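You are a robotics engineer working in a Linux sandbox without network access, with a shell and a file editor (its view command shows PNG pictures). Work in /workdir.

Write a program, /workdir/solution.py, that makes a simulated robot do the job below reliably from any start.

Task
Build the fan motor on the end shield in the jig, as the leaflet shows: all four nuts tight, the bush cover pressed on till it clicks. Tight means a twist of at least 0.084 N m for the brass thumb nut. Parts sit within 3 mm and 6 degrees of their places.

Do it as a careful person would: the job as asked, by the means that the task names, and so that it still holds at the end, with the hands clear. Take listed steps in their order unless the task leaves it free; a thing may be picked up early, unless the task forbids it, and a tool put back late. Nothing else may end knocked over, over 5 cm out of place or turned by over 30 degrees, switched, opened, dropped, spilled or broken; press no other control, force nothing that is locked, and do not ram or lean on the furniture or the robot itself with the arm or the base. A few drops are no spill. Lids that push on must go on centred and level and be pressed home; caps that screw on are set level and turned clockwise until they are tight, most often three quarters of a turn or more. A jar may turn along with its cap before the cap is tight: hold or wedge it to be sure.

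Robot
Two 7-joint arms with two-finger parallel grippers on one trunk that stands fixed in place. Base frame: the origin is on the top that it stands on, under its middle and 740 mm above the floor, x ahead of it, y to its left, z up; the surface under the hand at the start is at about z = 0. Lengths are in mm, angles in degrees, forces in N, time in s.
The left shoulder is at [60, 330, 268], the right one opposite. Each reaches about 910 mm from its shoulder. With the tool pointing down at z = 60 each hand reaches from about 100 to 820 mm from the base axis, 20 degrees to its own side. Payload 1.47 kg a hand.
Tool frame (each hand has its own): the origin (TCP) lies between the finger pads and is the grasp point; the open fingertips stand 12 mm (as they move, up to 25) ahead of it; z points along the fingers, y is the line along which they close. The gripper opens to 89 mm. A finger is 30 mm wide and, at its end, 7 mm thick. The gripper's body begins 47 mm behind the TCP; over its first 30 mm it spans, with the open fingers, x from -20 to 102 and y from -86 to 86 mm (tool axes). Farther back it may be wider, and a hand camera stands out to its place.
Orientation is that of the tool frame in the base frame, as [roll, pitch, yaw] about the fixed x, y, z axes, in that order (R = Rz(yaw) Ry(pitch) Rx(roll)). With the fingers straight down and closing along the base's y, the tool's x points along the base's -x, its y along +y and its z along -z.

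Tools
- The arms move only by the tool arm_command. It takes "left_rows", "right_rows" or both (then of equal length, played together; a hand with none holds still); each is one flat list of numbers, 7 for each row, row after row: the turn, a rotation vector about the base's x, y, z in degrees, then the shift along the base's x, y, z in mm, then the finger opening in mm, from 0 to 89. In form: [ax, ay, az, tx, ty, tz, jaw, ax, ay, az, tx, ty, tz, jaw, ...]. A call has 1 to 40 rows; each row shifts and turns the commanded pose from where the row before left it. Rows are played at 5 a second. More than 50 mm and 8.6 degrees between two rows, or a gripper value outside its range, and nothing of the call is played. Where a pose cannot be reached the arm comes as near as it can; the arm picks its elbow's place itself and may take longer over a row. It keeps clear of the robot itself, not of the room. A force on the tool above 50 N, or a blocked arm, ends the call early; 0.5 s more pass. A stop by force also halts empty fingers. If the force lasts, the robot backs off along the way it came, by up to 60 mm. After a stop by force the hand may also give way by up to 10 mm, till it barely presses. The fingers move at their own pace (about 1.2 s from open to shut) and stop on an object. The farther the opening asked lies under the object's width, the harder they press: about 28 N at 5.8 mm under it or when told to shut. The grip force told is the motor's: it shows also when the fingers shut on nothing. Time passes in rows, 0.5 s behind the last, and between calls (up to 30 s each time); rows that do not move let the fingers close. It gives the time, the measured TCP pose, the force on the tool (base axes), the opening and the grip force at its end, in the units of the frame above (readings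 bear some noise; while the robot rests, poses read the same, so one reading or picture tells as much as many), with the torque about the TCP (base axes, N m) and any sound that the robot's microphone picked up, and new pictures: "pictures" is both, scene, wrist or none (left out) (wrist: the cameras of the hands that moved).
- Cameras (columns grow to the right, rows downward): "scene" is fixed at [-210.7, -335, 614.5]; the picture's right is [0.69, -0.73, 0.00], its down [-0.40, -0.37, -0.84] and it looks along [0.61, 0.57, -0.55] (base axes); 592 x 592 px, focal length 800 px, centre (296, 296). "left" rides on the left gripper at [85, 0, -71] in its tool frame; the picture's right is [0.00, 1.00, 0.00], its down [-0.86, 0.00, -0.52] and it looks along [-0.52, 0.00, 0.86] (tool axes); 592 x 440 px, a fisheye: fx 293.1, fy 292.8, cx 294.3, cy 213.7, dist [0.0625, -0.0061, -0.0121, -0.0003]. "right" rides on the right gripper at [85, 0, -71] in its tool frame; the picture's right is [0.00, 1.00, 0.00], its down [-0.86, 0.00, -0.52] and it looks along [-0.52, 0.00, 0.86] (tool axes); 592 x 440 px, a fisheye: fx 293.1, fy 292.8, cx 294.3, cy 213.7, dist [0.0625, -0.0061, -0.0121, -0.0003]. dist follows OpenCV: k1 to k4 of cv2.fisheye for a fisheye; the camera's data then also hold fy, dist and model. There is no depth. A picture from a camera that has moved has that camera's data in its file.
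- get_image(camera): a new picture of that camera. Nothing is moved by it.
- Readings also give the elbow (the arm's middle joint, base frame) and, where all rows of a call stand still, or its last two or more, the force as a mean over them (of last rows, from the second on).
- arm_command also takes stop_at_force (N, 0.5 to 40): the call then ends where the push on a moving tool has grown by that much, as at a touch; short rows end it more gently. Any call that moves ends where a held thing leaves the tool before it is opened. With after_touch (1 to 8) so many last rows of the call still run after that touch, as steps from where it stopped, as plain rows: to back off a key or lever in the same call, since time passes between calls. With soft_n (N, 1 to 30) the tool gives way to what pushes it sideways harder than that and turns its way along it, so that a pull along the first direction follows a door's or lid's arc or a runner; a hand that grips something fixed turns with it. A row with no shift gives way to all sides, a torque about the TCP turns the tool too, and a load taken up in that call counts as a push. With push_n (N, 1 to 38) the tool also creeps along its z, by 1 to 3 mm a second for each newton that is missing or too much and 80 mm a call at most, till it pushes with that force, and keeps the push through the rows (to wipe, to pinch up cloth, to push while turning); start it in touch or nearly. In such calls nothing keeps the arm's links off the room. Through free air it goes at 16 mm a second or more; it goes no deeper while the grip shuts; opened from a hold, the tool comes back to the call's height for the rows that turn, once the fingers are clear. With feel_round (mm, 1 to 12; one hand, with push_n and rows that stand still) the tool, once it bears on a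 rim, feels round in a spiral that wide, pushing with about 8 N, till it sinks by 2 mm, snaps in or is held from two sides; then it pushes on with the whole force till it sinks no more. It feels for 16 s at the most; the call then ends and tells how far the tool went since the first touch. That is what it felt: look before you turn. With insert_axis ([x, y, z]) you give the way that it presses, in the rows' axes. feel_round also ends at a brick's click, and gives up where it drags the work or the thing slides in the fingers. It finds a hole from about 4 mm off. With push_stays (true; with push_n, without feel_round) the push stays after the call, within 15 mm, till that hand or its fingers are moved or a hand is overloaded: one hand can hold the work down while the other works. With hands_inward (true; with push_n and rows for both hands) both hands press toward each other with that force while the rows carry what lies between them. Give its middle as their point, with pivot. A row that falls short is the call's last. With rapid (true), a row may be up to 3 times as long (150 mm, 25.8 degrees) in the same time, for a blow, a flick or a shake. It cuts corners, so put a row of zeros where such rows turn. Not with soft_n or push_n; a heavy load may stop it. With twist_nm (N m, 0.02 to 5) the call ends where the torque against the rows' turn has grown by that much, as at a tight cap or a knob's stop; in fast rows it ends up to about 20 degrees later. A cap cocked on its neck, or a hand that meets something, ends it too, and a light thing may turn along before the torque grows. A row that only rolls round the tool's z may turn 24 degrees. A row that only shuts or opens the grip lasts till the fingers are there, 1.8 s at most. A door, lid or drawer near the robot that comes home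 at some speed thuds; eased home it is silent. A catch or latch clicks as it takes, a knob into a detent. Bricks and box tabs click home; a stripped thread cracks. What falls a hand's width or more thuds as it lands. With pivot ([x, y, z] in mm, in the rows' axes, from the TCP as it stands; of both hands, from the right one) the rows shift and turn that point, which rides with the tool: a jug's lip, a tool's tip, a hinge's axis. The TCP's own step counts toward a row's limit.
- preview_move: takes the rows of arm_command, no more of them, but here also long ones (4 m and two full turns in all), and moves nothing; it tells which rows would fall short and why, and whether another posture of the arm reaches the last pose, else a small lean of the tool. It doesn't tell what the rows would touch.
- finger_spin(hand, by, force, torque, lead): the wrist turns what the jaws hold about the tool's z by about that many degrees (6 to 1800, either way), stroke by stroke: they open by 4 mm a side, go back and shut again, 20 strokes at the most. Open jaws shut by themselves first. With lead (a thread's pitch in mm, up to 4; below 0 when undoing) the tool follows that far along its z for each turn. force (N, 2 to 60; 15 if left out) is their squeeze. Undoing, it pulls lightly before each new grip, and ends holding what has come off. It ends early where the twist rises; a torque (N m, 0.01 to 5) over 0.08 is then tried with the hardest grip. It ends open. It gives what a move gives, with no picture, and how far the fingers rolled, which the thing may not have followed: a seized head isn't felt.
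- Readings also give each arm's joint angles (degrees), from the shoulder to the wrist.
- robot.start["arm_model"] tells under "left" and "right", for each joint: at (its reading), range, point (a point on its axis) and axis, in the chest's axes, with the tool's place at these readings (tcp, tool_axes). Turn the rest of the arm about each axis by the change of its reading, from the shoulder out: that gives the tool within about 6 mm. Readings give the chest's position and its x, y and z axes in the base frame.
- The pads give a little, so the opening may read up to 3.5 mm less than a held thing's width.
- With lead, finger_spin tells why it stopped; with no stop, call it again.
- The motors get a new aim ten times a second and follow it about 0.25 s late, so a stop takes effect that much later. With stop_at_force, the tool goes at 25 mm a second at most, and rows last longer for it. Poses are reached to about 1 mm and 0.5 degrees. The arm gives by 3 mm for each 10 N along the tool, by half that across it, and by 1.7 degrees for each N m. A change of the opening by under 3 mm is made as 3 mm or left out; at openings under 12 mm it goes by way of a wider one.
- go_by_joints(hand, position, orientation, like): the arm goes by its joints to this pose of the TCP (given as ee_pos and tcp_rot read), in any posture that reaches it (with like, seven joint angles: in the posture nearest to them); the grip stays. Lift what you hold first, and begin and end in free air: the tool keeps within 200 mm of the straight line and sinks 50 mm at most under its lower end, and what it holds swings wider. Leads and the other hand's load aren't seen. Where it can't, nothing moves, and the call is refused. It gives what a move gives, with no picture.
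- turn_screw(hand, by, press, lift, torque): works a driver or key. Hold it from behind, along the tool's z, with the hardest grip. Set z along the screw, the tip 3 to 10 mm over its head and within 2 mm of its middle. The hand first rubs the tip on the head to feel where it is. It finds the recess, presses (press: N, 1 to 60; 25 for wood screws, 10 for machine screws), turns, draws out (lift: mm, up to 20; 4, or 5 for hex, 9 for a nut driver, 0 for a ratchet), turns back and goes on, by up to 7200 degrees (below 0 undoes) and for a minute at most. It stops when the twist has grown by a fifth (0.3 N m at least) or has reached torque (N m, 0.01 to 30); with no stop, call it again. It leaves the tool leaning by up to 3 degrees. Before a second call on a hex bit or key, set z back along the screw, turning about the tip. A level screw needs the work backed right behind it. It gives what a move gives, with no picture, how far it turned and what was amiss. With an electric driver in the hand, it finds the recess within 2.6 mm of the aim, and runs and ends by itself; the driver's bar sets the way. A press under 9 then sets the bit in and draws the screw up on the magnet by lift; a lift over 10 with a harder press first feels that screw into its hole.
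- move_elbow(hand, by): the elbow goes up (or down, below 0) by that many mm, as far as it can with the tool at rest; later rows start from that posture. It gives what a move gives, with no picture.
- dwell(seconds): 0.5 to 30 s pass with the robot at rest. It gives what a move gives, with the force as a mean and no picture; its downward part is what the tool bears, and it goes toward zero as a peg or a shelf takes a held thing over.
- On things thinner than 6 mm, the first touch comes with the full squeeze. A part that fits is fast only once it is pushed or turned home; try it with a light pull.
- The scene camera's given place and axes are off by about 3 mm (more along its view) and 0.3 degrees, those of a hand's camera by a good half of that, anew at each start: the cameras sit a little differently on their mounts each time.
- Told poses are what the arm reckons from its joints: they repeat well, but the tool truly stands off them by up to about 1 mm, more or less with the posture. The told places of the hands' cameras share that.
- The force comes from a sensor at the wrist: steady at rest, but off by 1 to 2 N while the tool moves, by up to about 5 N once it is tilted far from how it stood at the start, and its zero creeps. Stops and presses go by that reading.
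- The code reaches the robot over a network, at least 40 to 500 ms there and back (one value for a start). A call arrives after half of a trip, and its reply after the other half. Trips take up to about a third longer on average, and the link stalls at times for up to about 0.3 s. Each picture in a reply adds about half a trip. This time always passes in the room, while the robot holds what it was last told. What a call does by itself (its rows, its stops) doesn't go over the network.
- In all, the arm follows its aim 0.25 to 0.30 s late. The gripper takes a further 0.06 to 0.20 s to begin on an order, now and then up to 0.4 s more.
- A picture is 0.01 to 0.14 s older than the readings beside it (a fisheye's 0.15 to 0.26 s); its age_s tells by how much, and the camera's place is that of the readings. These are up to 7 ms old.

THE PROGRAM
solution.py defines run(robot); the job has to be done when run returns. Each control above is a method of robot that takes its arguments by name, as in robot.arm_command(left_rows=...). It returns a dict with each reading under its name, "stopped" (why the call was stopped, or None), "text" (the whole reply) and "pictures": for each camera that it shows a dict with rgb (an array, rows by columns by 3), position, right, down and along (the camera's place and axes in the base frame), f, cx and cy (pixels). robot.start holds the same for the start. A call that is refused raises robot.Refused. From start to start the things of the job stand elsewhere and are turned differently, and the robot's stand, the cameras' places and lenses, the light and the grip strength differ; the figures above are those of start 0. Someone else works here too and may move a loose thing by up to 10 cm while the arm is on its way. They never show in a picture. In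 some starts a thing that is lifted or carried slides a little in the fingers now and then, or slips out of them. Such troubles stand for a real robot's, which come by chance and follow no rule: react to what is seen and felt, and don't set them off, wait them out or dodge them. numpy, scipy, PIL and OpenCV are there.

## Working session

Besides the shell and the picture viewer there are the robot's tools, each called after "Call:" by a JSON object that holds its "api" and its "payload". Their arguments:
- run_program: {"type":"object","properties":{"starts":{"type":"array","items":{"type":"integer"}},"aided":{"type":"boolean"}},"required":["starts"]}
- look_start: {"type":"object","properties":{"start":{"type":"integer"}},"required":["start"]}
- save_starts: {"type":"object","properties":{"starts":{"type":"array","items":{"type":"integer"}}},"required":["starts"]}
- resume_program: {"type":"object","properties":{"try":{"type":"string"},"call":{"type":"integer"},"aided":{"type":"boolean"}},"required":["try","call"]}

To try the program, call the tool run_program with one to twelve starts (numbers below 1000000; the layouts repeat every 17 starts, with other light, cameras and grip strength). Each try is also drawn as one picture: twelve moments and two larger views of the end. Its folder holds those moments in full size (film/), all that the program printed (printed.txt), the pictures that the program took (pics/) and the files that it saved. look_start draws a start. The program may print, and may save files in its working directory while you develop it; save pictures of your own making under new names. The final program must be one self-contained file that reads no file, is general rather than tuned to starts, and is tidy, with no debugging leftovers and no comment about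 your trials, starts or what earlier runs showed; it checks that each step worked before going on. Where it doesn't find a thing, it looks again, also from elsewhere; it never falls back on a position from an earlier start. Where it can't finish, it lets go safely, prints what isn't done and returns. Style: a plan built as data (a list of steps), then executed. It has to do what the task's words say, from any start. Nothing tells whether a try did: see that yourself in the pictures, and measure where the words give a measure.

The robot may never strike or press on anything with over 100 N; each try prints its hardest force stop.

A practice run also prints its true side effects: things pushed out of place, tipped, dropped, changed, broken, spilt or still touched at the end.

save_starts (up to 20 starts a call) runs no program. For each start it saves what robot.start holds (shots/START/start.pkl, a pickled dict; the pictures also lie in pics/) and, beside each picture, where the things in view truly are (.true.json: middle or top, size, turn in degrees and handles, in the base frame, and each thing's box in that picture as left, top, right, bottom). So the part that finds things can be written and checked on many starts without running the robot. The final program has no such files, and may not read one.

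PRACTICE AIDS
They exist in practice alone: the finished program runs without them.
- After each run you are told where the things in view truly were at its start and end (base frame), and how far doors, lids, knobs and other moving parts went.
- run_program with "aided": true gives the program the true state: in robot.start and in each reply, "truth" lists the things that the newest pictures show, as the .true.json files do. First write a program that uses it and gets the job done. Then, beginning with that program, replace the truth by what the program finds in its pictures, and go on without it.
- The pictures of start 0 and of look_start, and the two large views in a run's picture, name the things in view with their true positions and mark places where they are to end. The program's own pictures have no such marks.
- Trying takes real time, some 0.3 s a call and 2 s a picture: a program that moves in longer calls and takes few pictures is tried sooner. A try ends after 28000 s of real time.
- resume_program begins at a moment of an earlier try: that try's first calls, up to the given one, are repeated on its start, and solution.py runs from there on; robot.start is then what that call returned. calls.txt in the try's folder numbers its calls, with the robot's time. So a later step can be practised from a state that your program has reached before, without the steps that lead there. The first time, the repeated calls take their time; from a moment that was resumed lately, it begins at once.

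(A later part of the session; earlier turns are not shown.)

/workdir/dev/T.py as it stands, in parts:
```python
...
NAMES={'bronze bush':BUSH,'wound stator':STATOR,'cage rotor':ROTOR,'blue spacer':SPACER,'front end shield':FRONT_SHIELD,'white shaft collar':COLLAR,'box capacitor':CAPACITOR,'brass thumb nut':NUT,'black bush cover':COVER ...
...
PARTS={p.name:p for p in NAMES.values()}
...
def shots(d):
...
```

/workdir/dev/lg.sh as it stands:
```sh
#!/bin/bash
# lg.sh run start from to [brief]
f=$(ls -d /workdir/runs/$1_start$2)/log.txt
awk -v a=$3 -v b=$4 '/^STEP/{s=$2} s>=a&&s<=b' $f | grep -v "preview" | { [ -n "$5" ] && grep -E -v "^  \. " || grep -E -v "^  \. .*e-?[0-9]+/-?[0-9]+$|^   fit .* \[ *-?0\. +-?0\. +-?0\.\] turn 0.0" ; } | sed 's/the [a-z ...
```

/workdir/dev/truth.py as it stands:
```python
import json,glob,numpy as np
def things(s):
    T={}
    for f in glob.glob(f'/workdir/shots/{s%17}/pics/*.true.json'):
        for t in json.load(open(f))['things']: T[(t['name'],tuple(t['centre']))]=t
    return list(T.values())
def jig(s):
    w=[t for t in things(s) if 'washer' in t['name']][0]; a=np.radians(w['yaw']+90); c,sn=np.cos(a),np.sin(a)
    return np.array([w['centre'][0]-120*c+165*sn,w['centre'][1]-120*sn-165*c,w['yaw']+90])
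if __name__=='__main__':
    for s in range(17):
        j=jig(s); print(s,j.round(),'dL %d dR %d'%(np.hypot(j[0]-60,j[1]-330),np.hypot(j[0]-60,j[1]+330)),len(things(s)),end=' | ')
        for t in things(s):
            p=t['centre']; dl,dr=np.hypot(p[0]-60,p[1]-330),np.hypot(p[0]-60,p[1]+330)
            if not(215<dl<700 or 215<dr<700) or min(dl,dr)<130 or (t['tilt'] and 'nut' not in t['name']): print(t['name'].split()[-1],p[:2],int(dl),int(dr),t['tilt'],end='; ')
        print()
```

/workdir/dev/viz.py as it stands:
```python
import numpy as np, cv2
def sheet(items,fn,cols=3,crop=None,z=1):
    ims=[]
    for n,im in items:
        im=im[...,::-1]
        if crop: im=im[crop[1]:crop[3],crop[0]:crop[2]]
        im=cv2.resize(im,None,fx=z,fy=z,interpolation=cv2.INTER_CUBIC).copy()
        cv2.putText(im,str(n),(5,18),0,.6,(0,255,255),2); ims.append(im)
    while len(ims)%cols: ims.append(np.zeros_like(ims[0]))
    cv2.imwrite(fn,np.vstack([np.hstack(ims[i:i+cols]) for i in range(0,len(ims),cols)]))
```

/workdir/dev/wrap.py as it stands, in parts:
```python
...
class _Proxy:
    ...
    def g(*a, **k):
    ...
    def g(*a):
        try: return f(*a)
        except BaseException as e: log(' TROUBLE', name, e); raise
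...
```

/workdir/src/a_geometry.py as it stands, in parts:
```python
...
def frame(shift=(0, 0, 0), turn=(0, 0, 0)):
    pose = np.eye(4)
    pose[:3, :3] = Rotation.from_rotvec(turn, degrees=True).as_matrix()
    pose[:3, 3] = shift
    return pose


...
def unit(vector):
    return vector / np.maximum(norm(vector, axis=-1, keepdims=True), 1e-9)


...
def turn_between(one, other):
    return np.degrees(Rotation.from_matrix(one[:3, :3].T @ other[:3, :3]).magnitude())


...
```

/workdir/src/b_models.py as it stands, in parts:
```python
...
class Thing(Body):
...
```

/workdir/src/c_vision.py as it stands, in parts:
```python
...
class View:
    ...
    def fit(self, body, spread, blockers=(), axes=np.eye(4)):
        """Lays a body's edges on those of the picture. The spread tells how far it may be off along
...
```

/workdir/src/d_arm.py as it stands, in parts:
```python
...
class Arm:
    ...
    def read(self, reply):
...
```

```bash
cd /workdir; export OMP_NUM_THREADS=1; cat > dev/t15.py <<'E'
import sys; exec(open('/workdir/dev/T.py').read())
np.set_printoptions(precision=1)
for d in sys.argv[1:]:
  print(d)
  for m in shots(d):
    if not m['load']: continue
    v=m['view']; p=PARTS[m['load'][0]]; t=Thing(p.shape,v.tool@m['load'][1],p)
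    c=[x for x in m['truth'] if NAMES.get(x['name']) is p]
    if not c: continue
    x=min(c,key=lambda x:norm(x['centre']-t.middle)); R=v.tool[:3,:3]
    ray=R.T@unit(t.middle-v.eye); ax=v.tool@frame(turn=(0,np.degrees(np.arctan2(ray[0],ray[2])),0))
    a,sa=v.fit(t,(3,.5,0.01,0,0,0),[v.hand],ax); b,sb=v.fit(t,(3,.5,3,0,0,0),[v.hand],ax); c,sc=v.fit(t,(3,.5,1,0,5,0),[v.hand],ax)
    f=lambda g:ax[:3,:3].T@(g.middle-t.middle)
    print(f"{m['n']:4d} {p.name[:6]:6s} {m['tag'][:3]} true",R.T@(x['centre']-t.middle),'across %.1f y %.1f (%.2f) | along %.1f (%.2f) | turn %.1f (%.2f)'%(f(a)[0],f(a)[1],sa,f(b)[2],sb,turn_between(c.pose,t.pose),sc))
E
python3 dev/t15.py runs/015_start9 runs/015_start2
```

```text
runs/015_start9
  68 capaci ins true [ 1.1 -0.   0.2] across -0.5 y 0.5 (0.56) | along 0.8 (0.59) | turn 0.3 (0.60)
  97 bush   ins true [ 0.7 -0.3 -0.1] across -0.4 y 0.6 (0.53) | along 3.4 (0.57) | turn 2.9 (0.62)
 132 felt r ins true [-194.8 -120.7   95.2] across 4.7 y -0.2 (0.14) | along 0.7 (0.15) | turn 1.4 (0.15)
 164 stator ins true [ 0.9 -1.4  3.3] across 1.2 y 0.1 (0.55) | along 1.0 (0.64) | turn 0.9 (0.59)
 200 rotor  set true [ 1.4 -0.1  2.1] across 0.2 y 0.4 (0.52) | along 2.2 (0.57) | turn 1.5 (0.57)
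 222 rotor  set true [ 1.  -0.5 -0.4] across -0.5 y 0.3 (0.66) | along -2.0 (0.66) | turn 1.3 (0.67)
 242 rotor  ins true [ 0.2 -0.4 -0.6] across -0.5 y 0.1 (0.68) | along -2.0 (0.71) | turn 0.4 (0.73)
 267 spacer ins true [ 0.3 -0.1  0. ] across 0.0 y 0.1 (0.45) | along 2.7 (0.50) | turn 2.9 (0.66)
 281 spacer set true [-0.2 -0.1 -4.2] across -4.3 y -0.0 (0.35) | along 3.3 (0.49) | turn 11.7 (0.46)
 303 spacer set true [0.2 0.6 0.3] across -0.3 y 0.4 (0.69) | along 1.4 (0.64) | turn 2.7 (0.79)
 326 spacer ins true [ 1.5 -0.1 -0.5] across -0.4 y -0.1 (0.55) | along 0.3 (0.56) | turn 0.7 (0.58)
 355 washer ins true [-0.1 -0.1  0.3] across -0.3 y 0.3 (0.39) | along 5.3 (0.65) | turn 4.0 (0.56)
 379 front  ins true [ 0.1  0.5 -0.2] across -0.2 y 0.3 (0.77) | along -0.2 (0.80) | turn 0.1 (0.79)
 407 nut    set true [1.2 0.6 0.3] across -0.4 y -0.1 (0.83) | along 0.1 (0.83) | turn 2.1 (0.88)
 434 nut    ins true [ 1.   0.4 -0.7] across -0.3 y -0.1 (0.81) | along 1.4 (0.81) | turn 0.8 (0.85)
 495 nut    set true [ 1.2  0.  -0.1] across -0.1 y 0.1 (0.84) | along -0.4 (0.80) | turn 1.9 (0.92)
 521 nut    ins true [ 1.5  0.1 -0.3] across -0.4 y -0.1 (0.90) | along 0.9 (0.90) | turn 0.8 (0.90)
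 576 nut    set true [ 0.9 -0.5 -0.5] across -0.3 y -0.1 (0.67) | along 0.7 (0.67) | turn 2.6 (0.82)
 598 nut    set true [1.5 0.1 0.4] across -0.4 y -0.1 (0.71) | along 0.5 (0.71) | turn 2.0 (0.88)
 640 nut    set true [ 1.2 -0.5 -0.7] across -0.1 y -0.0 (0.64) | along 1.4 (0.62) | turn 2.2 (0.73)
 684 nut    set true [ 1.4 -0.  -0.6] across -0.5 y 0.1 (0.85) | along 0.9 (0.93) | turn 1.7 (0.93)
 708 nut    ins true [1.3 0.4 0. ] across -0.2 y -0.1 (0.74) | along 0.3 (0.79) | turn 1.0 (0.78)
 738 nut    set true [ 0.6 -0.2  0.2] across -0.4 y 0.1 (0.63) | along 1.7 (0.56) | turn 2.5 (0.85)
 766 nut    ins true [0.8 0.4 5.2] across 2.8 y -0.2 (0.46) | along 4.9 (0.82) | turn 7.0 (0.68)
 794 bush   ins true [ 1.7 -0.3 -0.1] across -0.1 y -0.2 (0.52) | along 1.1 (0.52) | turn 3.8 (0.62)
 831 felt r ins true [ 0.5  0.1 -0.7] across -0.0 y 0.2 (0.51) | along 1.5 (0.63) | turn 0.2 (0.56)
 867 cover  ins true [2.4 0.5 0.2] across 0.1 y -0.2 (0.72) | along -0.2 (0.73) | turn 0.9 (0.78)
 902 collar ins true [ 2.   0.  -0.4] across -0.1 y 0.0 (0.59) | along 0.6 (0.62) | turn 2.5 (0.64)
runs/015_start2
 103 capaci set true [ 1.6 -0.7 -0.3] across -0.2 y 0.2 (0.73) | along -0.1 (0.74) | turn 0.3 (0.74)
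 129 capaci ins true [ 1.8  0.4 -0.5] across 0.8 y 0.4 (0.78) | along 0.3 (0.79) | turn 1.9 (0.79)
 165 bush   ins true [0.5 0.4 0. ] across -0.5 y 0.1 (0.52) | along 2.7 (0.54) | turn 2.3 (0.50)
 202 felt r ins true [2.  0.3 0.3] across 0.6 y 0.6 (0.54) | along 2.6 (0.56) | turn 0.0 (0.59)
 231 stator ins true [ 0.7  0.1 -0.1] across -0.4 y 0.2 (0.66) | along -0.2 (0.67) | turn 0.9 (0.69)
 259 rotor  set true [0.7 0.4 0.2] across -0.3 y 0.3 (0.57) | along -1.6 (0.66) | turn 0.7 (0.63)
 279 rotor  ins true [ 0.2 -0.3 -0.8] across -0.3 y -0.6 (0.58) | along -2.9 (0.66) | turn 0.3 (0.65)
 304 spacer ins true [0.5 0.1 0. ] across -0.1 y 0.2 (0.52) | along 1.1 (0.55) | turn 2.6 (0.68)
 333 washer ins true [ 0.4  0.4 -0.6] across -0.7 y 0.1 (0.47) | along 4.2 (0.73) | turn 3.2 (0.67)
 358 front  set true [ 0.3  0.5 -0.5] across -0.6 y 0.2 (0.71) | along 0.9 (0.69) | turn 0.3 (0.71)
 382 front  ins true [-0.2  0.7 -0.3] across -0.2 y 0.5 (0.64) | along 0.2 (0.65) | turn 0.1 (0.66)
 432 nut    set true [0.2 0.3 0. ] across -1.1 y 0.4 (0.79) | along 1.8 (0.70) | turn 2.5 (0.88)
 456 nut    ins true [0.1 0.8 0. ] across 0.1 y 0.3 (0.61) | along 2.3 (0.79) | turn 2.5 (0.81)
 483 nut    set true [ 1.6  0.2 -0.2] across 0.1 y 0.1 (0.68) | along 1.8 (0.73) | turn 2.1 (0.83)
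 504 nut    ins true [0.3 0.3 0.4] across -0.2 y -0.1 (0.62) | along 1.7 (0.59) | turn 2.9 (0.62)
 538 nut    set true [ 0.   0.3 -0.5] across -0.7 y 0.1 (0.79) | along 1.7 (0.75) | turn 1.7 (0.83)
 562 nut    ins true [0.2 0.4 0.2] across 0.2 y 0.3 (0.71) | along 1.4 (0.76) | turn 4.2 (0.64)
 593 nut    set true [ 0.2 -0.2  0.2] across 0.1 y 0.3 (0.69) | along 1.7 (0.75) | turn 2.2 (0.84)
 614 nut    ins true [-0.7  0.1 -0.2] across -0.1 y 0.3 (0.49) | along 2.6 (0.80) | turn 3.7 (0.63)
 646 bush   ins true [0.3 0.3 0.2] across -0.3 y 0.2 (0.46) | along 2.6 (0.57) | turn 3.5 (0.63)
 679 felt r ins true [ 0.8  0.6 -0.7] across 0.0 y 0.3 (0.48) | along 2.1 (0.61) | turn 2.6 (0.63)
 711 cover  ins true [-0.4  0.6  0.2] across 0.5 y 0.4 (0.65) | along 1.2 (0.71) | turn 0.9 (0.78)
 747 collar ins true [0.1 0.4 0.1] across -0.3 y 0.2 (0.56) | along 2.1 (0.64) | turn 0.0 (0.58)
```

```bash
cd /workdir; for s in 0 2 6 9; do echo "== $s"; awk '/^STEP/{s=$2" "$3} /fit 1 share/{tip=$0} /feel_ro/{print s, $0, tip; tip=""}' runs/015_start$s/log.txt | sed 's/the [a-z]* tool went since the first touch//; s/it sank and bears again, or is held from two sides/SANK/' | cut -c1-190; done; grep -h "fit 1 share" runs/015_start[026]/log.txt | awk '{$1=$2=$3="";print}' | sed 's/turn.*//' | tr '\n' ' '; echo; grep -h "finger_spin" runs/015_start[09]/log.txt | sed 's/by=.*torque=0.12//; s/F \[[^]]*\]//' | cut -c1-150 | head -14; W=150 dev/lg.sh 015 0 14 15 | grep -v "stop_at=5\|fit\|INSP\|LOAD"; grep -h "push_n" runs/015_start[29]/log.txt | grep -v feel | cut -c1-150
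```

```text
== 0
1 bush   . 102 232s l 3r j0 push_n=20 feel_ro=2.5 [299.8 262.8  55.2] F [-0.6  1.   1.1] w 16.0 27.8 e16/-29 : [-1.8, -1.0, -4.3] stopped in row 3 (left hand): SANK; the commanded pose is no
7 front   . 300 596s l 3r j0 push_n=8 feel_ro=2.5 [298.2 263.8  97.9] F [ 1.3 -1.4  7.1] w 58.0 26.7 e11/-30 : [-2.2, 0.0, -0.4]    fit 1 share 0.55 [ 2.4 -1.8  0. ] turn 0.0
8 nut   . 352 684s l 3r j0 push_n=8 feel_ro=2.5 [279.3 241.1 119.2] F [1.1 0.6 0.2] w 12.7 28.2 e-7/22 : [-1.0, 0.5, -6.0] stopped in row 3 (left hand): SANK; the commanded pose is now the m
9 nut   . 450 996s l 3r j0 push_n=8 feel_ro=2.5 [325.1 287.1 120.7] F [1.4 1.  0.5] w 12.3 27.8 e17/-42 : [-2.8, -0.3, -6.2] stopped in row 3 (left hand): SANK; the commanded pose is now the
11 nut   . 611 1562s r 3r j0 push_n=8 feel_ro=2.5 [323.6 239.8 119.5] F [0.8 1.5 0.5] w 12.7 27.9 e10/-20 : [-0.2, -1.7, -6.5] stopped in row 3 (right hand): SANK; the commanded pose is now 
12 bush   . 647 1778s l 3r j0 push_n=20 feel_ro=2.5 [298.2 263.2 114.2] F [ 1.4  0.7 -0.9] w 15.6 27.8 e-14/40 : [-1.9, 0.0, -5.4] stopped in row 3 (left hand): SANK; the commanded pose is n
15 collar   . 749 1951s l 3r j0 push_n=8 feel_ro=2.5 [300.3 264.6 133.4] F [1.2 0.9 0.3] w 17.9 28.1 e19/-65 : [-1.5, 0.5, -23.8] stopped in row 3 (left hand): SANK; the commanded pose is no
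== 2
0 capacitor   . 136 254s r 3r j0 push_n=8 feel_ro=2.5 [345.8  64.1  67. ] F [-4.5 -2.7  7.4] w 15.2 28.1 e-33/52 : [-0.2, -0.1, -0.2] 
0 capacitor   . 138 273s r 3r j0 push_n=8 feel_ro=3.5 [346.3  62.1  67. ] F [-0.3 -1.6  8.9] w 15.2 27.6 e-30/46 : [0.5, -1.4, -0.1] 
0 capacitor   . 140 282s r 3r j0 push_n=8 feel_ro=4 [344.9  64.   67.2] F [-0.4 -0.6  1.4] w 14.7 27.7 e-29/45 : [-0.1, 2.3, 0.3] stopped in row 3 (right hand): SANK; the commanded pose is n
1 bush   . 171 346s l 3r j0 push_n=20 feel_ro=2.5 [300.7  64.6  54. ] F [-0.3  0.2  1.4] w 15.7 28.2 e17/-2 : [0.7, 0.5, -4.4] stopped in row 3 (left hand): SANK; the commanded pose is now t
8 nut   . 460 851s l 3r j0 push_n=8 feel_ro=2.5 [276.9  44.6 120.7] F [ 0.2 -2.1 -0.1] w 12.8 27.2 e-18/21 : [-0.8, 3.3, 0.6] stopped in row 3 (left hand): SANK; the commanded pose is now th
9 nut   . 511 1091s l 3r j0 push_n=8 feel_ro=2.5 [323.9  87.1 119.2] F [2.  0.5 0.3] w 12.8 27.9 e-41/42 : [-1.5, -0.2, 0.0] stopped in row 3 (left hand): SANK; the commanded pose is now the
10 nut   . 569 1334s r 3r j0 push_n=8 feel_ro=2.5 [276.1  90.4 119.9] F [1.4 0.6 0.7] w 12.8 27.4 e61/-91 : [0.7, -2.5, -6.0] stopped in row 3 (right hand): SANK; the commanded pose is now t
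12 bush   . 651 1782s l 3r j0 push_n=20 feel_ro=2.5 [298.4  64.9 114.2] F [-0.5  0.3  0.7] w 15.7 28.1 e39/-49 : [-2.2, -0.2, -4.3] stopped in row 3 (left hand): SANK; the commanded pose is 
15 collar   . 751 1951s l 3r j0 push_n=8 feel_ro=2.5 [299.   63.8 133.7] F [0.  0.3 1.2] w 17.6 27.8 e41/-59 : [-1.3, 0.4, -22.7] stopped in row 3 (left hand): SANK; the commanded pose is no
== 6
0 capacitor   . 68 173s r 3r j0 push_n=8 feel_ro=2.5 [244.4  63.1  62.9] F [0.1 2.2 6. ] w 36.1 28.1 e40/-41 : [-1.6, -1.8, 0.0] 
1 bush   . 98 232s r 3r j0 push_n=20 feel_ro=2.5 [199.6  64.   54.5] F [ 0.8 -1.1  1.5] w 15.6 28.0 e18/-15 : [-0.3, 0.1, -3.6] stopped in row 3 (right hand): SANK; the commanded pose is now
4 rotor   . 191 405s l 3r j0 push_n=8 feel_ro=2.5 [201.7  61.8 128.9] F [-4.   0.4  7.5] w 7.9 27.9 e-11/24 : [2.1, 0.8, -4.0] 
6 washer   . 255 524s l 3r j0 push_n=8 feel_ro=2.5 [199.5  62.7  98.6] F [-2.5 -0.2 10.2] w 20.0 28.0 e39/-71 : [-0.6, 1.2, -0.7]    fit 1 share 0.62 [ 0.1 -0.3  0. ] turn 0.0
8 nut   . 339 672s r 3r j0 push_n=8 feel_ro=2.5 [177.   44.3 118.7] F [0.1 0.9 1.4] w 12.8 27.7 e42/7 : [0.2, -2.0, -7.2] stopped in row 3 (right hand): SANK; the commanded pose is now the m
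9 nut   . 395 904s r 3r j0 push_n=8 feel_ro=2.5 [222.6  87.8 120.2] F [0.6 0.3 0.3] w 12.8 27.6 e51/-23 : [0.1, -0.1, -5.6] stopped in row 3 (right hand): SANK; the commanded pose is now the
== 9
0 capacitor   . 75 173s l 3r j0 push_n=8 feel_ro=2.5 [346.5  63.5  63.7] F [-0.1 -0.2 -0.1] w 14.7 27.8 e12/3 : [0.2, 0.0, -8.7] stopped in row 3 (left hand): SANK; the commanded pose is now
1 bush   . 101 218s l 3r j0 push_n=20 feel_ro=2.5 [300.6  65.8  55.4] F [-0.4 -0.6  0.7] w 15.6 27.9 e14/-2 : [-0.1, 1.6, -2.8] stopped in row 3 (left hand): SANK; the commanded pose is now 
3 stator   . 171 342s r 3r j0 push_n=8 feel_ro=2.5 [298.7  61.9  70.3] F [ 1.1  2.1 -2.3] w 58.0 28.3 e12/-13 : [-1.2, -2.6, 0.2] stopped in row 3 (right hand): SANK; the commanded pose is n
3 stator   . 173 361s r 3r j0 push_n=8 feel_ro=3.5 [297.1  61.   70.7] F [9.4 6.1 2.1] w 58.0 27.9 e13/-13 : [-1.8, -1.3, 0.6] 
3 stator   . 175 380s r 3r j0 push_n=8 feel_ro=4 [300.2  60.9  70.5] F [-9.6  7.8  2.8] w 58.0 27.4 e14/-14 : [2.7, -0.6, 0.1] 
5 spacer   . 271 550s l 3r j0 push_n=8 feel_ro=2.5 [298.8  60.3 157.4] F [ 0.8 -0.1  7.7] w 14.7 27.6 e11/-18 : [-2.3, -0.2, -0.6]    fit 1 share 0.61 [-0.6 -1.6  0. ] turn 0.0
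5 spacer   . 273 569s l 3r j0 push_n=8 feel_ro=3.5 [298.3  62.9 150.2] F [ 0.1 -1.7  7.9] w 14.7 28.2 e11/-17 : [-0.1, 1.7, -0.8] 
5 spacer   . 275 588s l 3r j0 push_n=8 feel_ro=4 [301.   60.6 148.6] F [-0.4 -0.4  7.2] w 14.7 27.7 e11/-17 : [0.0, -0.2, -1.7] 
7 front   . 385 793s l 3r j0 push_n=8 feel_ro=2.5 [299.8  65.3  97.9] F [ 4.9 -1.6  5.4] w 58.0 27.6 e36/-34 : [-1.2, 0.7, -0.3]    fit 1 share 0.49 [ 0.3 -0.3  0. ] turn 0.0
9 nut   . 528 1185s r 3r j0 push_n=8 feel_ro=2.5 [323.3  85.6 119.8] F [-4.8  6.1  4.9] w 12.9 27.6 e32/-33 : [0.7, -0.6, -1.0] 
12 bush   . 799 2062s r 3r j0 push_n=20 feel_ro=2.5 [299.4  63.8 115.9] F [ 1.2 -1.  15.4] w 15.6 28.1 e24/-17 : [-0.1, 0.2, -3.2]    fit 1 share 0.69 [0.1 0.3 0. ] turn 0.0
13 felt   . 838 2138s l 3r j26 push_n=8 feel_ro=2.5 [300.   64.1 108.8] F [-0.9  3.   7.5] w 26.5 0.7 e36/-38 : [-0.1, 0.0, -0.1] 
   0.67 [ 1.9 -2. 0. ]     0.64 [ 1.9 -1.5 0. ]     0.55 [ 2.4 -1.8 0. ]     0.67 [-0.2 -1.7 0. ]     0.56 [ 0.8 -0.1 0. ]     0.63 [ 1.3 -0.2 0. ]     0.69 [-0.4 -0.8 0. ]     0.66 [-0.2 -0.9 0. ]     0.55 [0.4 0. 0. ]     0.57 [ 0.5 -0.3 0. ]     0.55 [0.1 0.2 0. ]     0.49 [-0.6 -1.1 0. ]     0.56 [ 0.4 -0.1 0. ]     0.62 [ 0.1 -0.3 0. ]     0.46 [-0.6 -1. 0. ]  
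  . 353 748s l finger_spin  [277.4 241.9 116.3]  w 20.0 0.1 e-51/189 fingers rolled: 1130.0 strokes: 7
  . 354 809s l finger_spin  [278.1 241.3 114.3]  w 20.0 0.0 e-52/189 fingers rolled: 900.0 strokes: 6
  . 355 833s l finger_spin  [277.9 241.4 113.9]  w 20.0 0.1 e-26/83 fingers rolled: 108.0 strokes: 3 stopped: the twist at the wrist rose to the torqu
  . 451 1060s l finger_spin  [324.9 287.3 117.7]  w 20.0 0.1 e-48/139 fingers rolled: 1110.0 strokes: 7
  . 452 1121s l finger_spin  [324.6 287.  115.3]  w 20.0 0.1 e-47/133 fingers rolled: 900.0 strokes: 6
  . 453 1154s l finger_spin  [323.6 286.9 115.1]  w 20.0 0.1 e-12/28 fingers rolled: 182.0 strokes: 4 stopped: the twist at the wrist rose to the torq
  . 524 1330s r finger_spin  [277.  286.7 118.2]  w 20.0 0.0 e-7/13 fingers rolled: 1080.0 strokes: 7
  . 525 1390s r finger_spin  [277.4 286.4 118.1]  w 20.0 0.1 e-9/17 fingers rolled: 900.0 strokes: 6
  . 526 1416s r finger_spin  [278.1 286.4 117.8]  w 20.0 0.1 e2/-4 fingers rolled: 132.0 strokes: 3 stopped: the twist at the wrist rose to the torque
  . 612 1626s r finger_spin  [323.6 240.5 118.4]  w 20.0 0.0 e-13/26 fingers rolled: 1100.0 strokes: 7
  . 613 1686s r finger_spin  [323.7 240.6 117.2]  w 20.0 0.1 e-10/19 fingers rolled: 890.0 strokes: 6
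  . 614 1710s r finger_spin  [323.9 240.2 117. ]  w 20.0 0.1 e3/-6 fingers rolled: 131.0 strokes: 3 stopped: the twist at the wrist rose to the torque
  . 438 942s r finger_spin  [276.4  40.3 118.2]  w 20.0 0.1 e34/-4 fingers rolled: 1080.0 strokes: 7
  . 439 1002s r finger_spin  [276.3  39.4 116.2]  w 20.7 0.0 e29/-3 fingers rolled: 900.0 strokes: 6
STEP 14 cover call 690 t 1846 real 2926
 TAKE r use cover@[174.9 168.5   8.2] up yaw-0 [ 77. 512.  32.  -2.   0.] > [ 68. 640. 116.  22.   0.]
  . 701 1864s r move_elbow by=200 [174.6 169.2  71.2] F [ 0.1  1.4 -0.6] w 46.0 0.1 e36/-66 right hand out of reach, approached as far as the arm can:
  . 715 1889s r 22r j0 stop_at=4 [301.3 262.4 118.2] F [0.  1.4 0.2] w 34.5 27.7 e33/-64 TOUCH
 INSERTED height 1.3 off [ 0.5 -0.7  1.3]
  . 720 1898s r 11r j16 stop_at=4 [301.1 262.7 127.4] F [-0.1  0.8  0.2] w 15.6 0.1 e33/-64 TOUCH
  . 723 1905s r 6r j16 push_n=32 [301.7 264.2 125.7] F [ -4.1 -13.6  32.5] w 16.4 2.2 e33/-63 heard: snap
 AFTER cover [301.2 262.9  84. ] TRUE [300.0, 264.0, 92.0] yaw -124.0 tilt 0 z [84.0, 101.0]
STEP 15 collar call 726 t 1910 real 3047
  . 732 1921s l move_elbow by=200 [190.2 554.7 340.1] F [ 0.3  1.1 -0.2] w 30.0 0.0 e-9/50 left hand out of reach, approached as far as the arm can: r
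 TAKE l use collar@[364.1 139.8   8. ] up yaw-0 [-32. 359.  33.   2.   0.] > [-16. 250. 134.  15.   0.]
  . 748 1947s l 22r j0 stop_at=4 [301.7 264.4 157.4] F [0.  1.1 0.6] w 17.9 28.0 e19/-68 TOUCH
  . 749 1951s l 3r j0 push_n=8 feel_ro=2.5 [300.3 264.6 133.4] F [1.2 0.9 0.3] w 17.9 28.1 e19/-65 : [-1.5, 0.5, -23.8] : SANK
 INSERTED height -0.5 off [ 0.7  0.3 -0.5]
 AFTER collar [299.8 264.3 101. ] TRUE [301.0, 264.0, 109.0] yaw 146.0 tilt 0 z [101.0, 117.0]
END t 1961 real 3118
  . 177 357s l 6r j12 push_n=25 [301.4  64.3  61.2] F [-5.   6.8 25.2] w 12.8 2.9 e17/-3
  . 657 1794s l 6r j12 push_n=25 [299.6  64.1 121.9] F [-5.1  7.4 24.6] w 12.5 2.6 e39/-50
  . 723 1903s r 6r j16 push_n=15 [299.9  64.6 125.2] F [-0.3 -3.9 12.4] w 16.0 0.1 e35/-21 heard: snap
  . 107 229s l 6r j12 push_n=25 [302.3  64.5  61.4] F [-4.7  4.4 22.6] w 8.7 1.4 e14/-4
  . 807 2076s r 6r j12 push_n=25 [299.7  64.3 121.8] F [-5.6 -9.3 25. ] w 12.9 2.8 e25/-14
  . 879 2204s r 6r j16 push_n=15 [300.6  62.5 126.4] F [-1.8 -4.3 14.7] w 16.3 1.0 e35/-20
  . 880 2207s r 6r j16 push_n=25 [301.2  63.  125.5] F [-3.4 -8.1 24.3] w 16.1 3.8 e35/-21 heard: snap
```

```bash
cd /workdir; sed -n '452,480p' runs/015_start6/log.txt | sed -E 's/row ([0-9]+)(, [0-9]+)+/row \1../; s/right hand would fall short//; s/no clear posture reaches the last pose from here/NOPOST/' | cut -c1-215
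```

```text
  . 451 1099s r 5r j0 stop_at=4 [ 78.  149.5  33.8] F [-0.1  0.9  0.3] w 12.8 27.7 e31/-54
  . 452 1102s r 11r j0 stop_at=2 [ 77.8 149.7  29.3] F [0.  1.  0.7] w 12.8 27.4 e31/-55 TOUCH
  . 453 1103s r 1r j25 [ 77.8 149.7  29.2] F [-0.1  0.9  0.6] w 24.9 0.0 e31/-55
  . 454 1105s r 6r j25 [ 78.1 149.7  74.3] F [-0.2  0.8  0. ] w 24.9 0.0 e34/-44
  . 455 preview r [': row 2.. (row 2: the arm would meet the other arm; short by 0.0 mm and 3.0 degrees; no clear posture reaches the last pose ']
  . 457 preview r [': row 7.. (row 7: the arm would meet the other arm; short by 4.0 mm and 2.0']
  . 459 preview r [': row 7.. (row 7: the arm would meet the other arm; short by 4.0 mm and 2.0']
  . 461 preview r [': row 7.. (row 7: the arm would meet the other arm; short by 4.0 mm and 2.0 degrees; another posture of the arm reaches the last pose)']
  . 463 preview r [': row 7.. (row 7: the arm would meet the other arm; short by 4.0 mm and 2.0 degrees; another posture of the arm reaches the last pose)']
  . 465 preview r [': row 7.. (row 7: the arm would meet the other arm; short by 4.0 mm and 2.0 degrees; another posture of the arm reaches the last pose)']
  . 467 preview r [': row 7.. (row 7: the arm would meet the other arm; short by 4.0 mm and 2.0 degrees; another posture of the arm reaches the last po']
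  . 469 preview r [': row 7.. (row 7: the arm would meet the other arm; short by 4.0 mm and 2.0 degrees; another posture of the arm reaches the last pose)']
  . 471 preview r [': row 7.. (row 7: the arm would meet the other arm; short by 4.0 mm and 2.0 degrees; another posture of the arm reaches the last pose)']
  . 472 preview r [": row 20.. (row 20: the arm would meet the robot's body; short by 4.0 mm and 0.0 degrees; NOPOST)"]
  . 473 preview r [": row 19.. (row 19: the arm would meet the robot's body; short by 4.0 mm and 0.0 degrees; NOPOST)"]
  . 474 preview r [': row 2.. (row 2: the arm would meet the other arm; short by 11.0 mm and 0.0 degrees; another posture of the arm reaches the last pose)']
  . 475 preview r [': row 2.. (row 2: the arm would meet the other arm; short by 11.0 mm and 0.0 degrees; another posture of the arm reaches the last pose)']
  . 476 preview r [': row 2.. (row 2: the arm would meet the other arm; short by 11.0 mm and 0.0 degrees; another posture of the arm reaches the last pose)']
  . 477 preview r [': row 2.. (row 2: the arm would meet the other arm; short by 11.0 mm and 0.0 degrees; another posture of the arm reaches the last pose)']
  . 478 preview r [': row 2.. (row 2: the arm would meet the other arm; short by 11.0 mm and 0.0 degrees; another posture of the arm reaches the last pose)']
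  . 479 preview r [': row 2.. (row 2: the arm would meet the other arm; short by 11.0 mm and 0.0 degrees; another posture of the arm reaches the last pose)']
  . 480 preview r [': row 2 (row 2: the arm would meet the other arm; short by 11.0 mm and 0.0 degrees; another posture of the arm reaches the last pose)']
  . 481 preview r [': row 2.. (row 2: the arm would meet the other arm; short by 11.0 mm and 0.0 degrees; another posture of the arm reaches the last pose)']
 TROUBLE fit the right arm has no clear way
STEP 10 nut call 481 t 1105 real 1836
  . 483 preview r [': row 7.. (row 7: the arm would meet the other arm; short by 4.0 mm and 2.0 degrees; another posture of the arm reaches the last pose)']
  . 485 preview r [': row 7.. (row 7: the arm would meet the other arm; short by 4.0 mm and 2.0 degrees; another posture of the arm reaches the last po']
  . 487 preview r [': row 7.. (row 7: the arm would meet the other arm; short by 4.0 mm and 2.0 degrees; another posture of the arm reaches the last pose)']
  . 489 preview r [': row 7.. (row 7: the arm would meet the other arm; short by 4.0 mm and 2.0 degrees; another posture of the arm reaches the last po']
```

```bash
cd /workdir; ls; wc src/*; cat src/d_arm*
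```

```text
dev
pics
runs
shots
solution.py
src
start0
  217   998  8244 src/a_geometry.py
  126   882  6509 src/b_models.py
  320  2103 17958 src/c_vision.py
  190  1035  8884 src/d_arm.py
  167  1058  9213 src/e_bench.py
  369  1799 17154 src/f_job.py
 1389  7875 67962 total
# ---------------------------------------------------------------- the arms

@dataclass(frozen=True, eq=False)
class Hold:
    """A thing in the fingers."""
    load: Thing             # in tool axes
    width: float
    lean: float             # of the hand, when the thing is as it was found
    useful: bool            # it can be fitted or stood up from this hold, not only shifted

    @property
    def upright_lean(self):
        axis = self.load.pose[:3, 2]
        return bearing((-axis[2], axis[0]))

    def bringing(self, place, facing, lean):
        """The hand's pose with the thing's foot over a place, and its lowest point at that height."""
        turned = hand_pose((0, 0, 0), facing, lean)
        thing = self.load.moved(turned)
        return frame(np.subtract(place, (*thing.pose[:2, 3], thing.bounds[0][2]))) @ turned


def hold_of(thing, turn, lean, aside, depth, useful):
    """The hold with the hand turned so far from the thing's long way, and the thing so far from the
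    pads' middle line and their end. The pads stay clear of the bench."""
    part = thing.part
    bulk = wireframe(part.shape[-1:] if part is ROTOR and thing.upright else part.shape[:1])
    height = part.grip + depth if thing.upright else bulk[:, 2].mean()
    way = thing.pose[:3, 2 if thing.lying else 1]
    hand = hand_pose(apply(thing.pose, (0, 0, height)), bearing(way) + turn, lean)
    width = np.ptp(apply(inv(hand) @ thing.pose, bulk)[:, 1])
    tips = reach_of_tips(width)
    hand = hand @ frame((-aside, 0, depth - tips))
    lift = max(0, 1.8 - apply(hand, [(-15, 0, tips), (15, 0, tips)])[:, 2].min())
    load = thing.moved(inv(raised(hand, lift)))
    if np.ptp(load.points[:, 1]) < 70 and (useful or lift < 2.5):
        return Hold(load, width, lean, useful)
    return None


def holds(thing, useful):
    """Ways to take a thing as it rests, the handiest first."""
    turns = (0, 180, 90, 270) if thing.lying else (0, 90) if thing.part.symmetry == 180 else (0,)
    if not useful:
        leans = sorted(range(-40, 51, 10), key=abs)
        ways = [(turn, lean, aside, 5) for lean in leans for turn in turns for aside in (0, -10.5, 10.5)]
    elif thing.upright:
        ways = [(turn, 0, 0, 0) for turn in turns]
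    else:
        ways = [(0, -20, 0, 8) if thing.part is ROTOR else (0, 0, -11, 8)]
    return [hold for way in ways if (hold := hold_of(thing, *way, useful))]


class Arm:
    """A stance of an arm is the azimuth and the radius of the TCP from the arm's base, its height,
    the twist of the hand from that azimuth, and the hand's lean."""

    def __init__(self, robot, name):
        self.robot, self.name = robot, name
        self.side = 1 if name == "left" else -1
        self.base = np.array([60, 330 * self.side, 0])
        self.mount = CAMERA
        self.home = None
        self.hold = None
        self.jaw = 88
        self.barred = []        # poses that the arm has turned out not to reach
        self.read(robot.start)

    def read(self, reply):
        turn = Rotation.from_euler("xyz", reply[f"{self.name}_tcp_rot"], degrees=True)
        self.pose = frame(reply[f"{self.name}_ee_pos"], turn.as_rotvec(degrees=True))
        self.width = reply[f"{self.name}_width"]
        self.joints = reply[f"{self.name}_joint angles"]
        self.elbow = reply[f"{self.name}_elbow"]
        self.borne = reply[f"{self.name}_contact_force"][2]
        return reply

    @property
    def load(self):
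        return self.hold.load.moved(self.pose)

    @property
    def elbow_aside(self):
        """How far the elbow stands out of the upright plane through the shoulder and the wrist."""
        return abs(np.cross(unit((apply(self.pose, WRIST_POINT) - self.base) * (1, 1, 0)), self.elbow - self.base)[2])

    def pose_at(self, azimuth, radius, height, twist=0, lean=0):
        return hand_pose(self.base + radius * heading(azimuth) + (0, 0, height), azimuth + twist, lean)

    def stance(self, pose):
        way = pose[:3, 3] - self.base
        twist = wrap(bearing(pose[:3, 1]) + 90 - bearing(way))
        if pose is self.pose:
            twist += 360 * round((self.side * self.joints[6] - twist) / 360)
        return np.array([bearing(way), norm(way[:2]), way[2], twist, bearing((-pose[2, 2], pose[2, 0]))])

    def swing(self, *stances):
        """Poses along the way through these stances."""
        return [self.pose_at(*stance) for start, end in pairwise(stances) for stance in np.linspace(start, end, 12)]

    def stretches_to(self, pose, margin=0):
        to_shoulder = apply(inv(pose), self.base + (0, 0, 268)) - WRIST_POINT
        span = np.hypot(norm(to_shoulder[:2]) - 76, to_shoulder[2])
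        return apply(pose, WRIST_POINT)[2] > 85 and 104 + 3 * margin < span < 635

    def reaches(self, pose, margin):
        azimuth, _, _, twist, _ = self.stance(pose)
        behind_post = pose[0, 3] < 50 and pose[1, 3] * self.side < 0
        return (abs(azimuth) < 170 and abs(twist) <= 145 - 2 * margin and not behind_post
                and self.stretches_to(pose, margin) and all(stride(pose, other) > 12 for other in self.barred))

    def rows(self, poses):
        """The argument that takes this arm from the first of the poses through the others."""
        rows = [[*Rotation.from_matrix(end[:3, :3] @ start[:3, :3].T).as_rotvec(degrees=True),
                 *(end - start)[:3, 3], self.jaw] for start, end in pairwise(poses)]
        return {f"{self.name}_rows": np.round(rows, 3).ravel().tolist()}

    def previews(self, poses):
        """Whether the robot says that it can go through these poses."""
        picks = np.linspace(0, len(poses) - 1, min(len(poses), 40)).round().astype(int)
        reply = self.robot.preview_move(**self.rows([self.pose, *(poses[pick] for pick in picks)]))
        return "fall short" not in reply["text"]

    def play(self, poses, **options):
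        reply = self.read(self.robot.arm_command(**self.rows([self.pose, *poses]), **options))
        if self.hold and self.width < self.hold.width - 5:
            name, self.hold = self.hold.load.part.name, None
            raise Trouble(f"the {name} is not in the fingers")
        return reply

    def rest(self, rows, **options):
        return self.play([self.pose] * rows, **options)

    def follow(self, poses, step=40, touch=None):
        """Goes along the poses. Tells whether it came to their end without a touch of that force."""
        options = {"stop_at_force": touch} if touch else {}
        for _ in range(5):
            poses = glide([self.pose, *poses], step)[1:]
            stopped = self.play(poses[:40], **options)["stopped"]
            if stopped and "left the tool" not in stopped:
                if touch:
                    return False
                raise Trouble(f"the {self.name} arm was stopped: {stopped}")
            if not stopped and len(poses) <= 40 and stride(self.pose, poses[-1]) < 5:
                return True
            poses = poses[np.argmin([stride(self.pose, pose) for pose in poses[:40]]):]
        self.barred.append(poses[-1])
        raise Trouble(f"the {self.name} arm does not get there")

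    def settle(self, pose):
        """Takes out the small error that a move leaves."""
        for _ in range(3):
            if apart(self.pose, pose) > 0.3:
                self.play([pose])

    def rise(self, height, step=15):
        self.follow([raised(self.pose, height)], step)

    def grip(self, opening):
        self.jaw = min(opening, 88)
        self.rest(1)

    def let_go(self, slack):
        thing, width, self.hold = self.load, self.hold.width, None
        self.grip(width + slack)
        return thing

    def raise_elbow(self):
        self.read(self.robot.move_elbow(hand=self.name, by=200))

    def go_by_joints(self, pose):
        """Goes to a pose with the elbow straight up."""
        like = [-self.side * self.stance(pose)[0], -25, 0, 135, 0, 70, 0]
        orientation = Rotation.from_matrix(pose[:3, :3]).as_euler("xyz", degrees=True)
        self.read(self.robot.go_by_joints(hand=self.name, position=pose[:3, 3].tolist(),
                                          orientation=orientation.tolist(), like=like))

    def shoot(self):
        return self.rest(2, pictures="wrist")["pictures"][self.name], self.pose, self.width

    def look(self):
        return View(*self.shoot(), self.mount)

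    def calibrate(self, shots, jig):
        """Finds how the camera sits on its mount: what that is off by shifts the jig another way in each shot."""
        views = [View(*shot, self.mount) for shot in shots]
        seen = [view.fit(jig, (3, 3, 2, 0, 0, 1), [view.hand])[0].pose[:3, 3] for view in views]
        effects = [np.c_[view.tool[:3, :3], np.eye(3, 2)] for view in views]
        error = np.linalg.lstsq(np.vstack(effects), np.concatenate(seen), rcond=None)[0][:3]
        self.mount = frame(-error) @ self.mount
```

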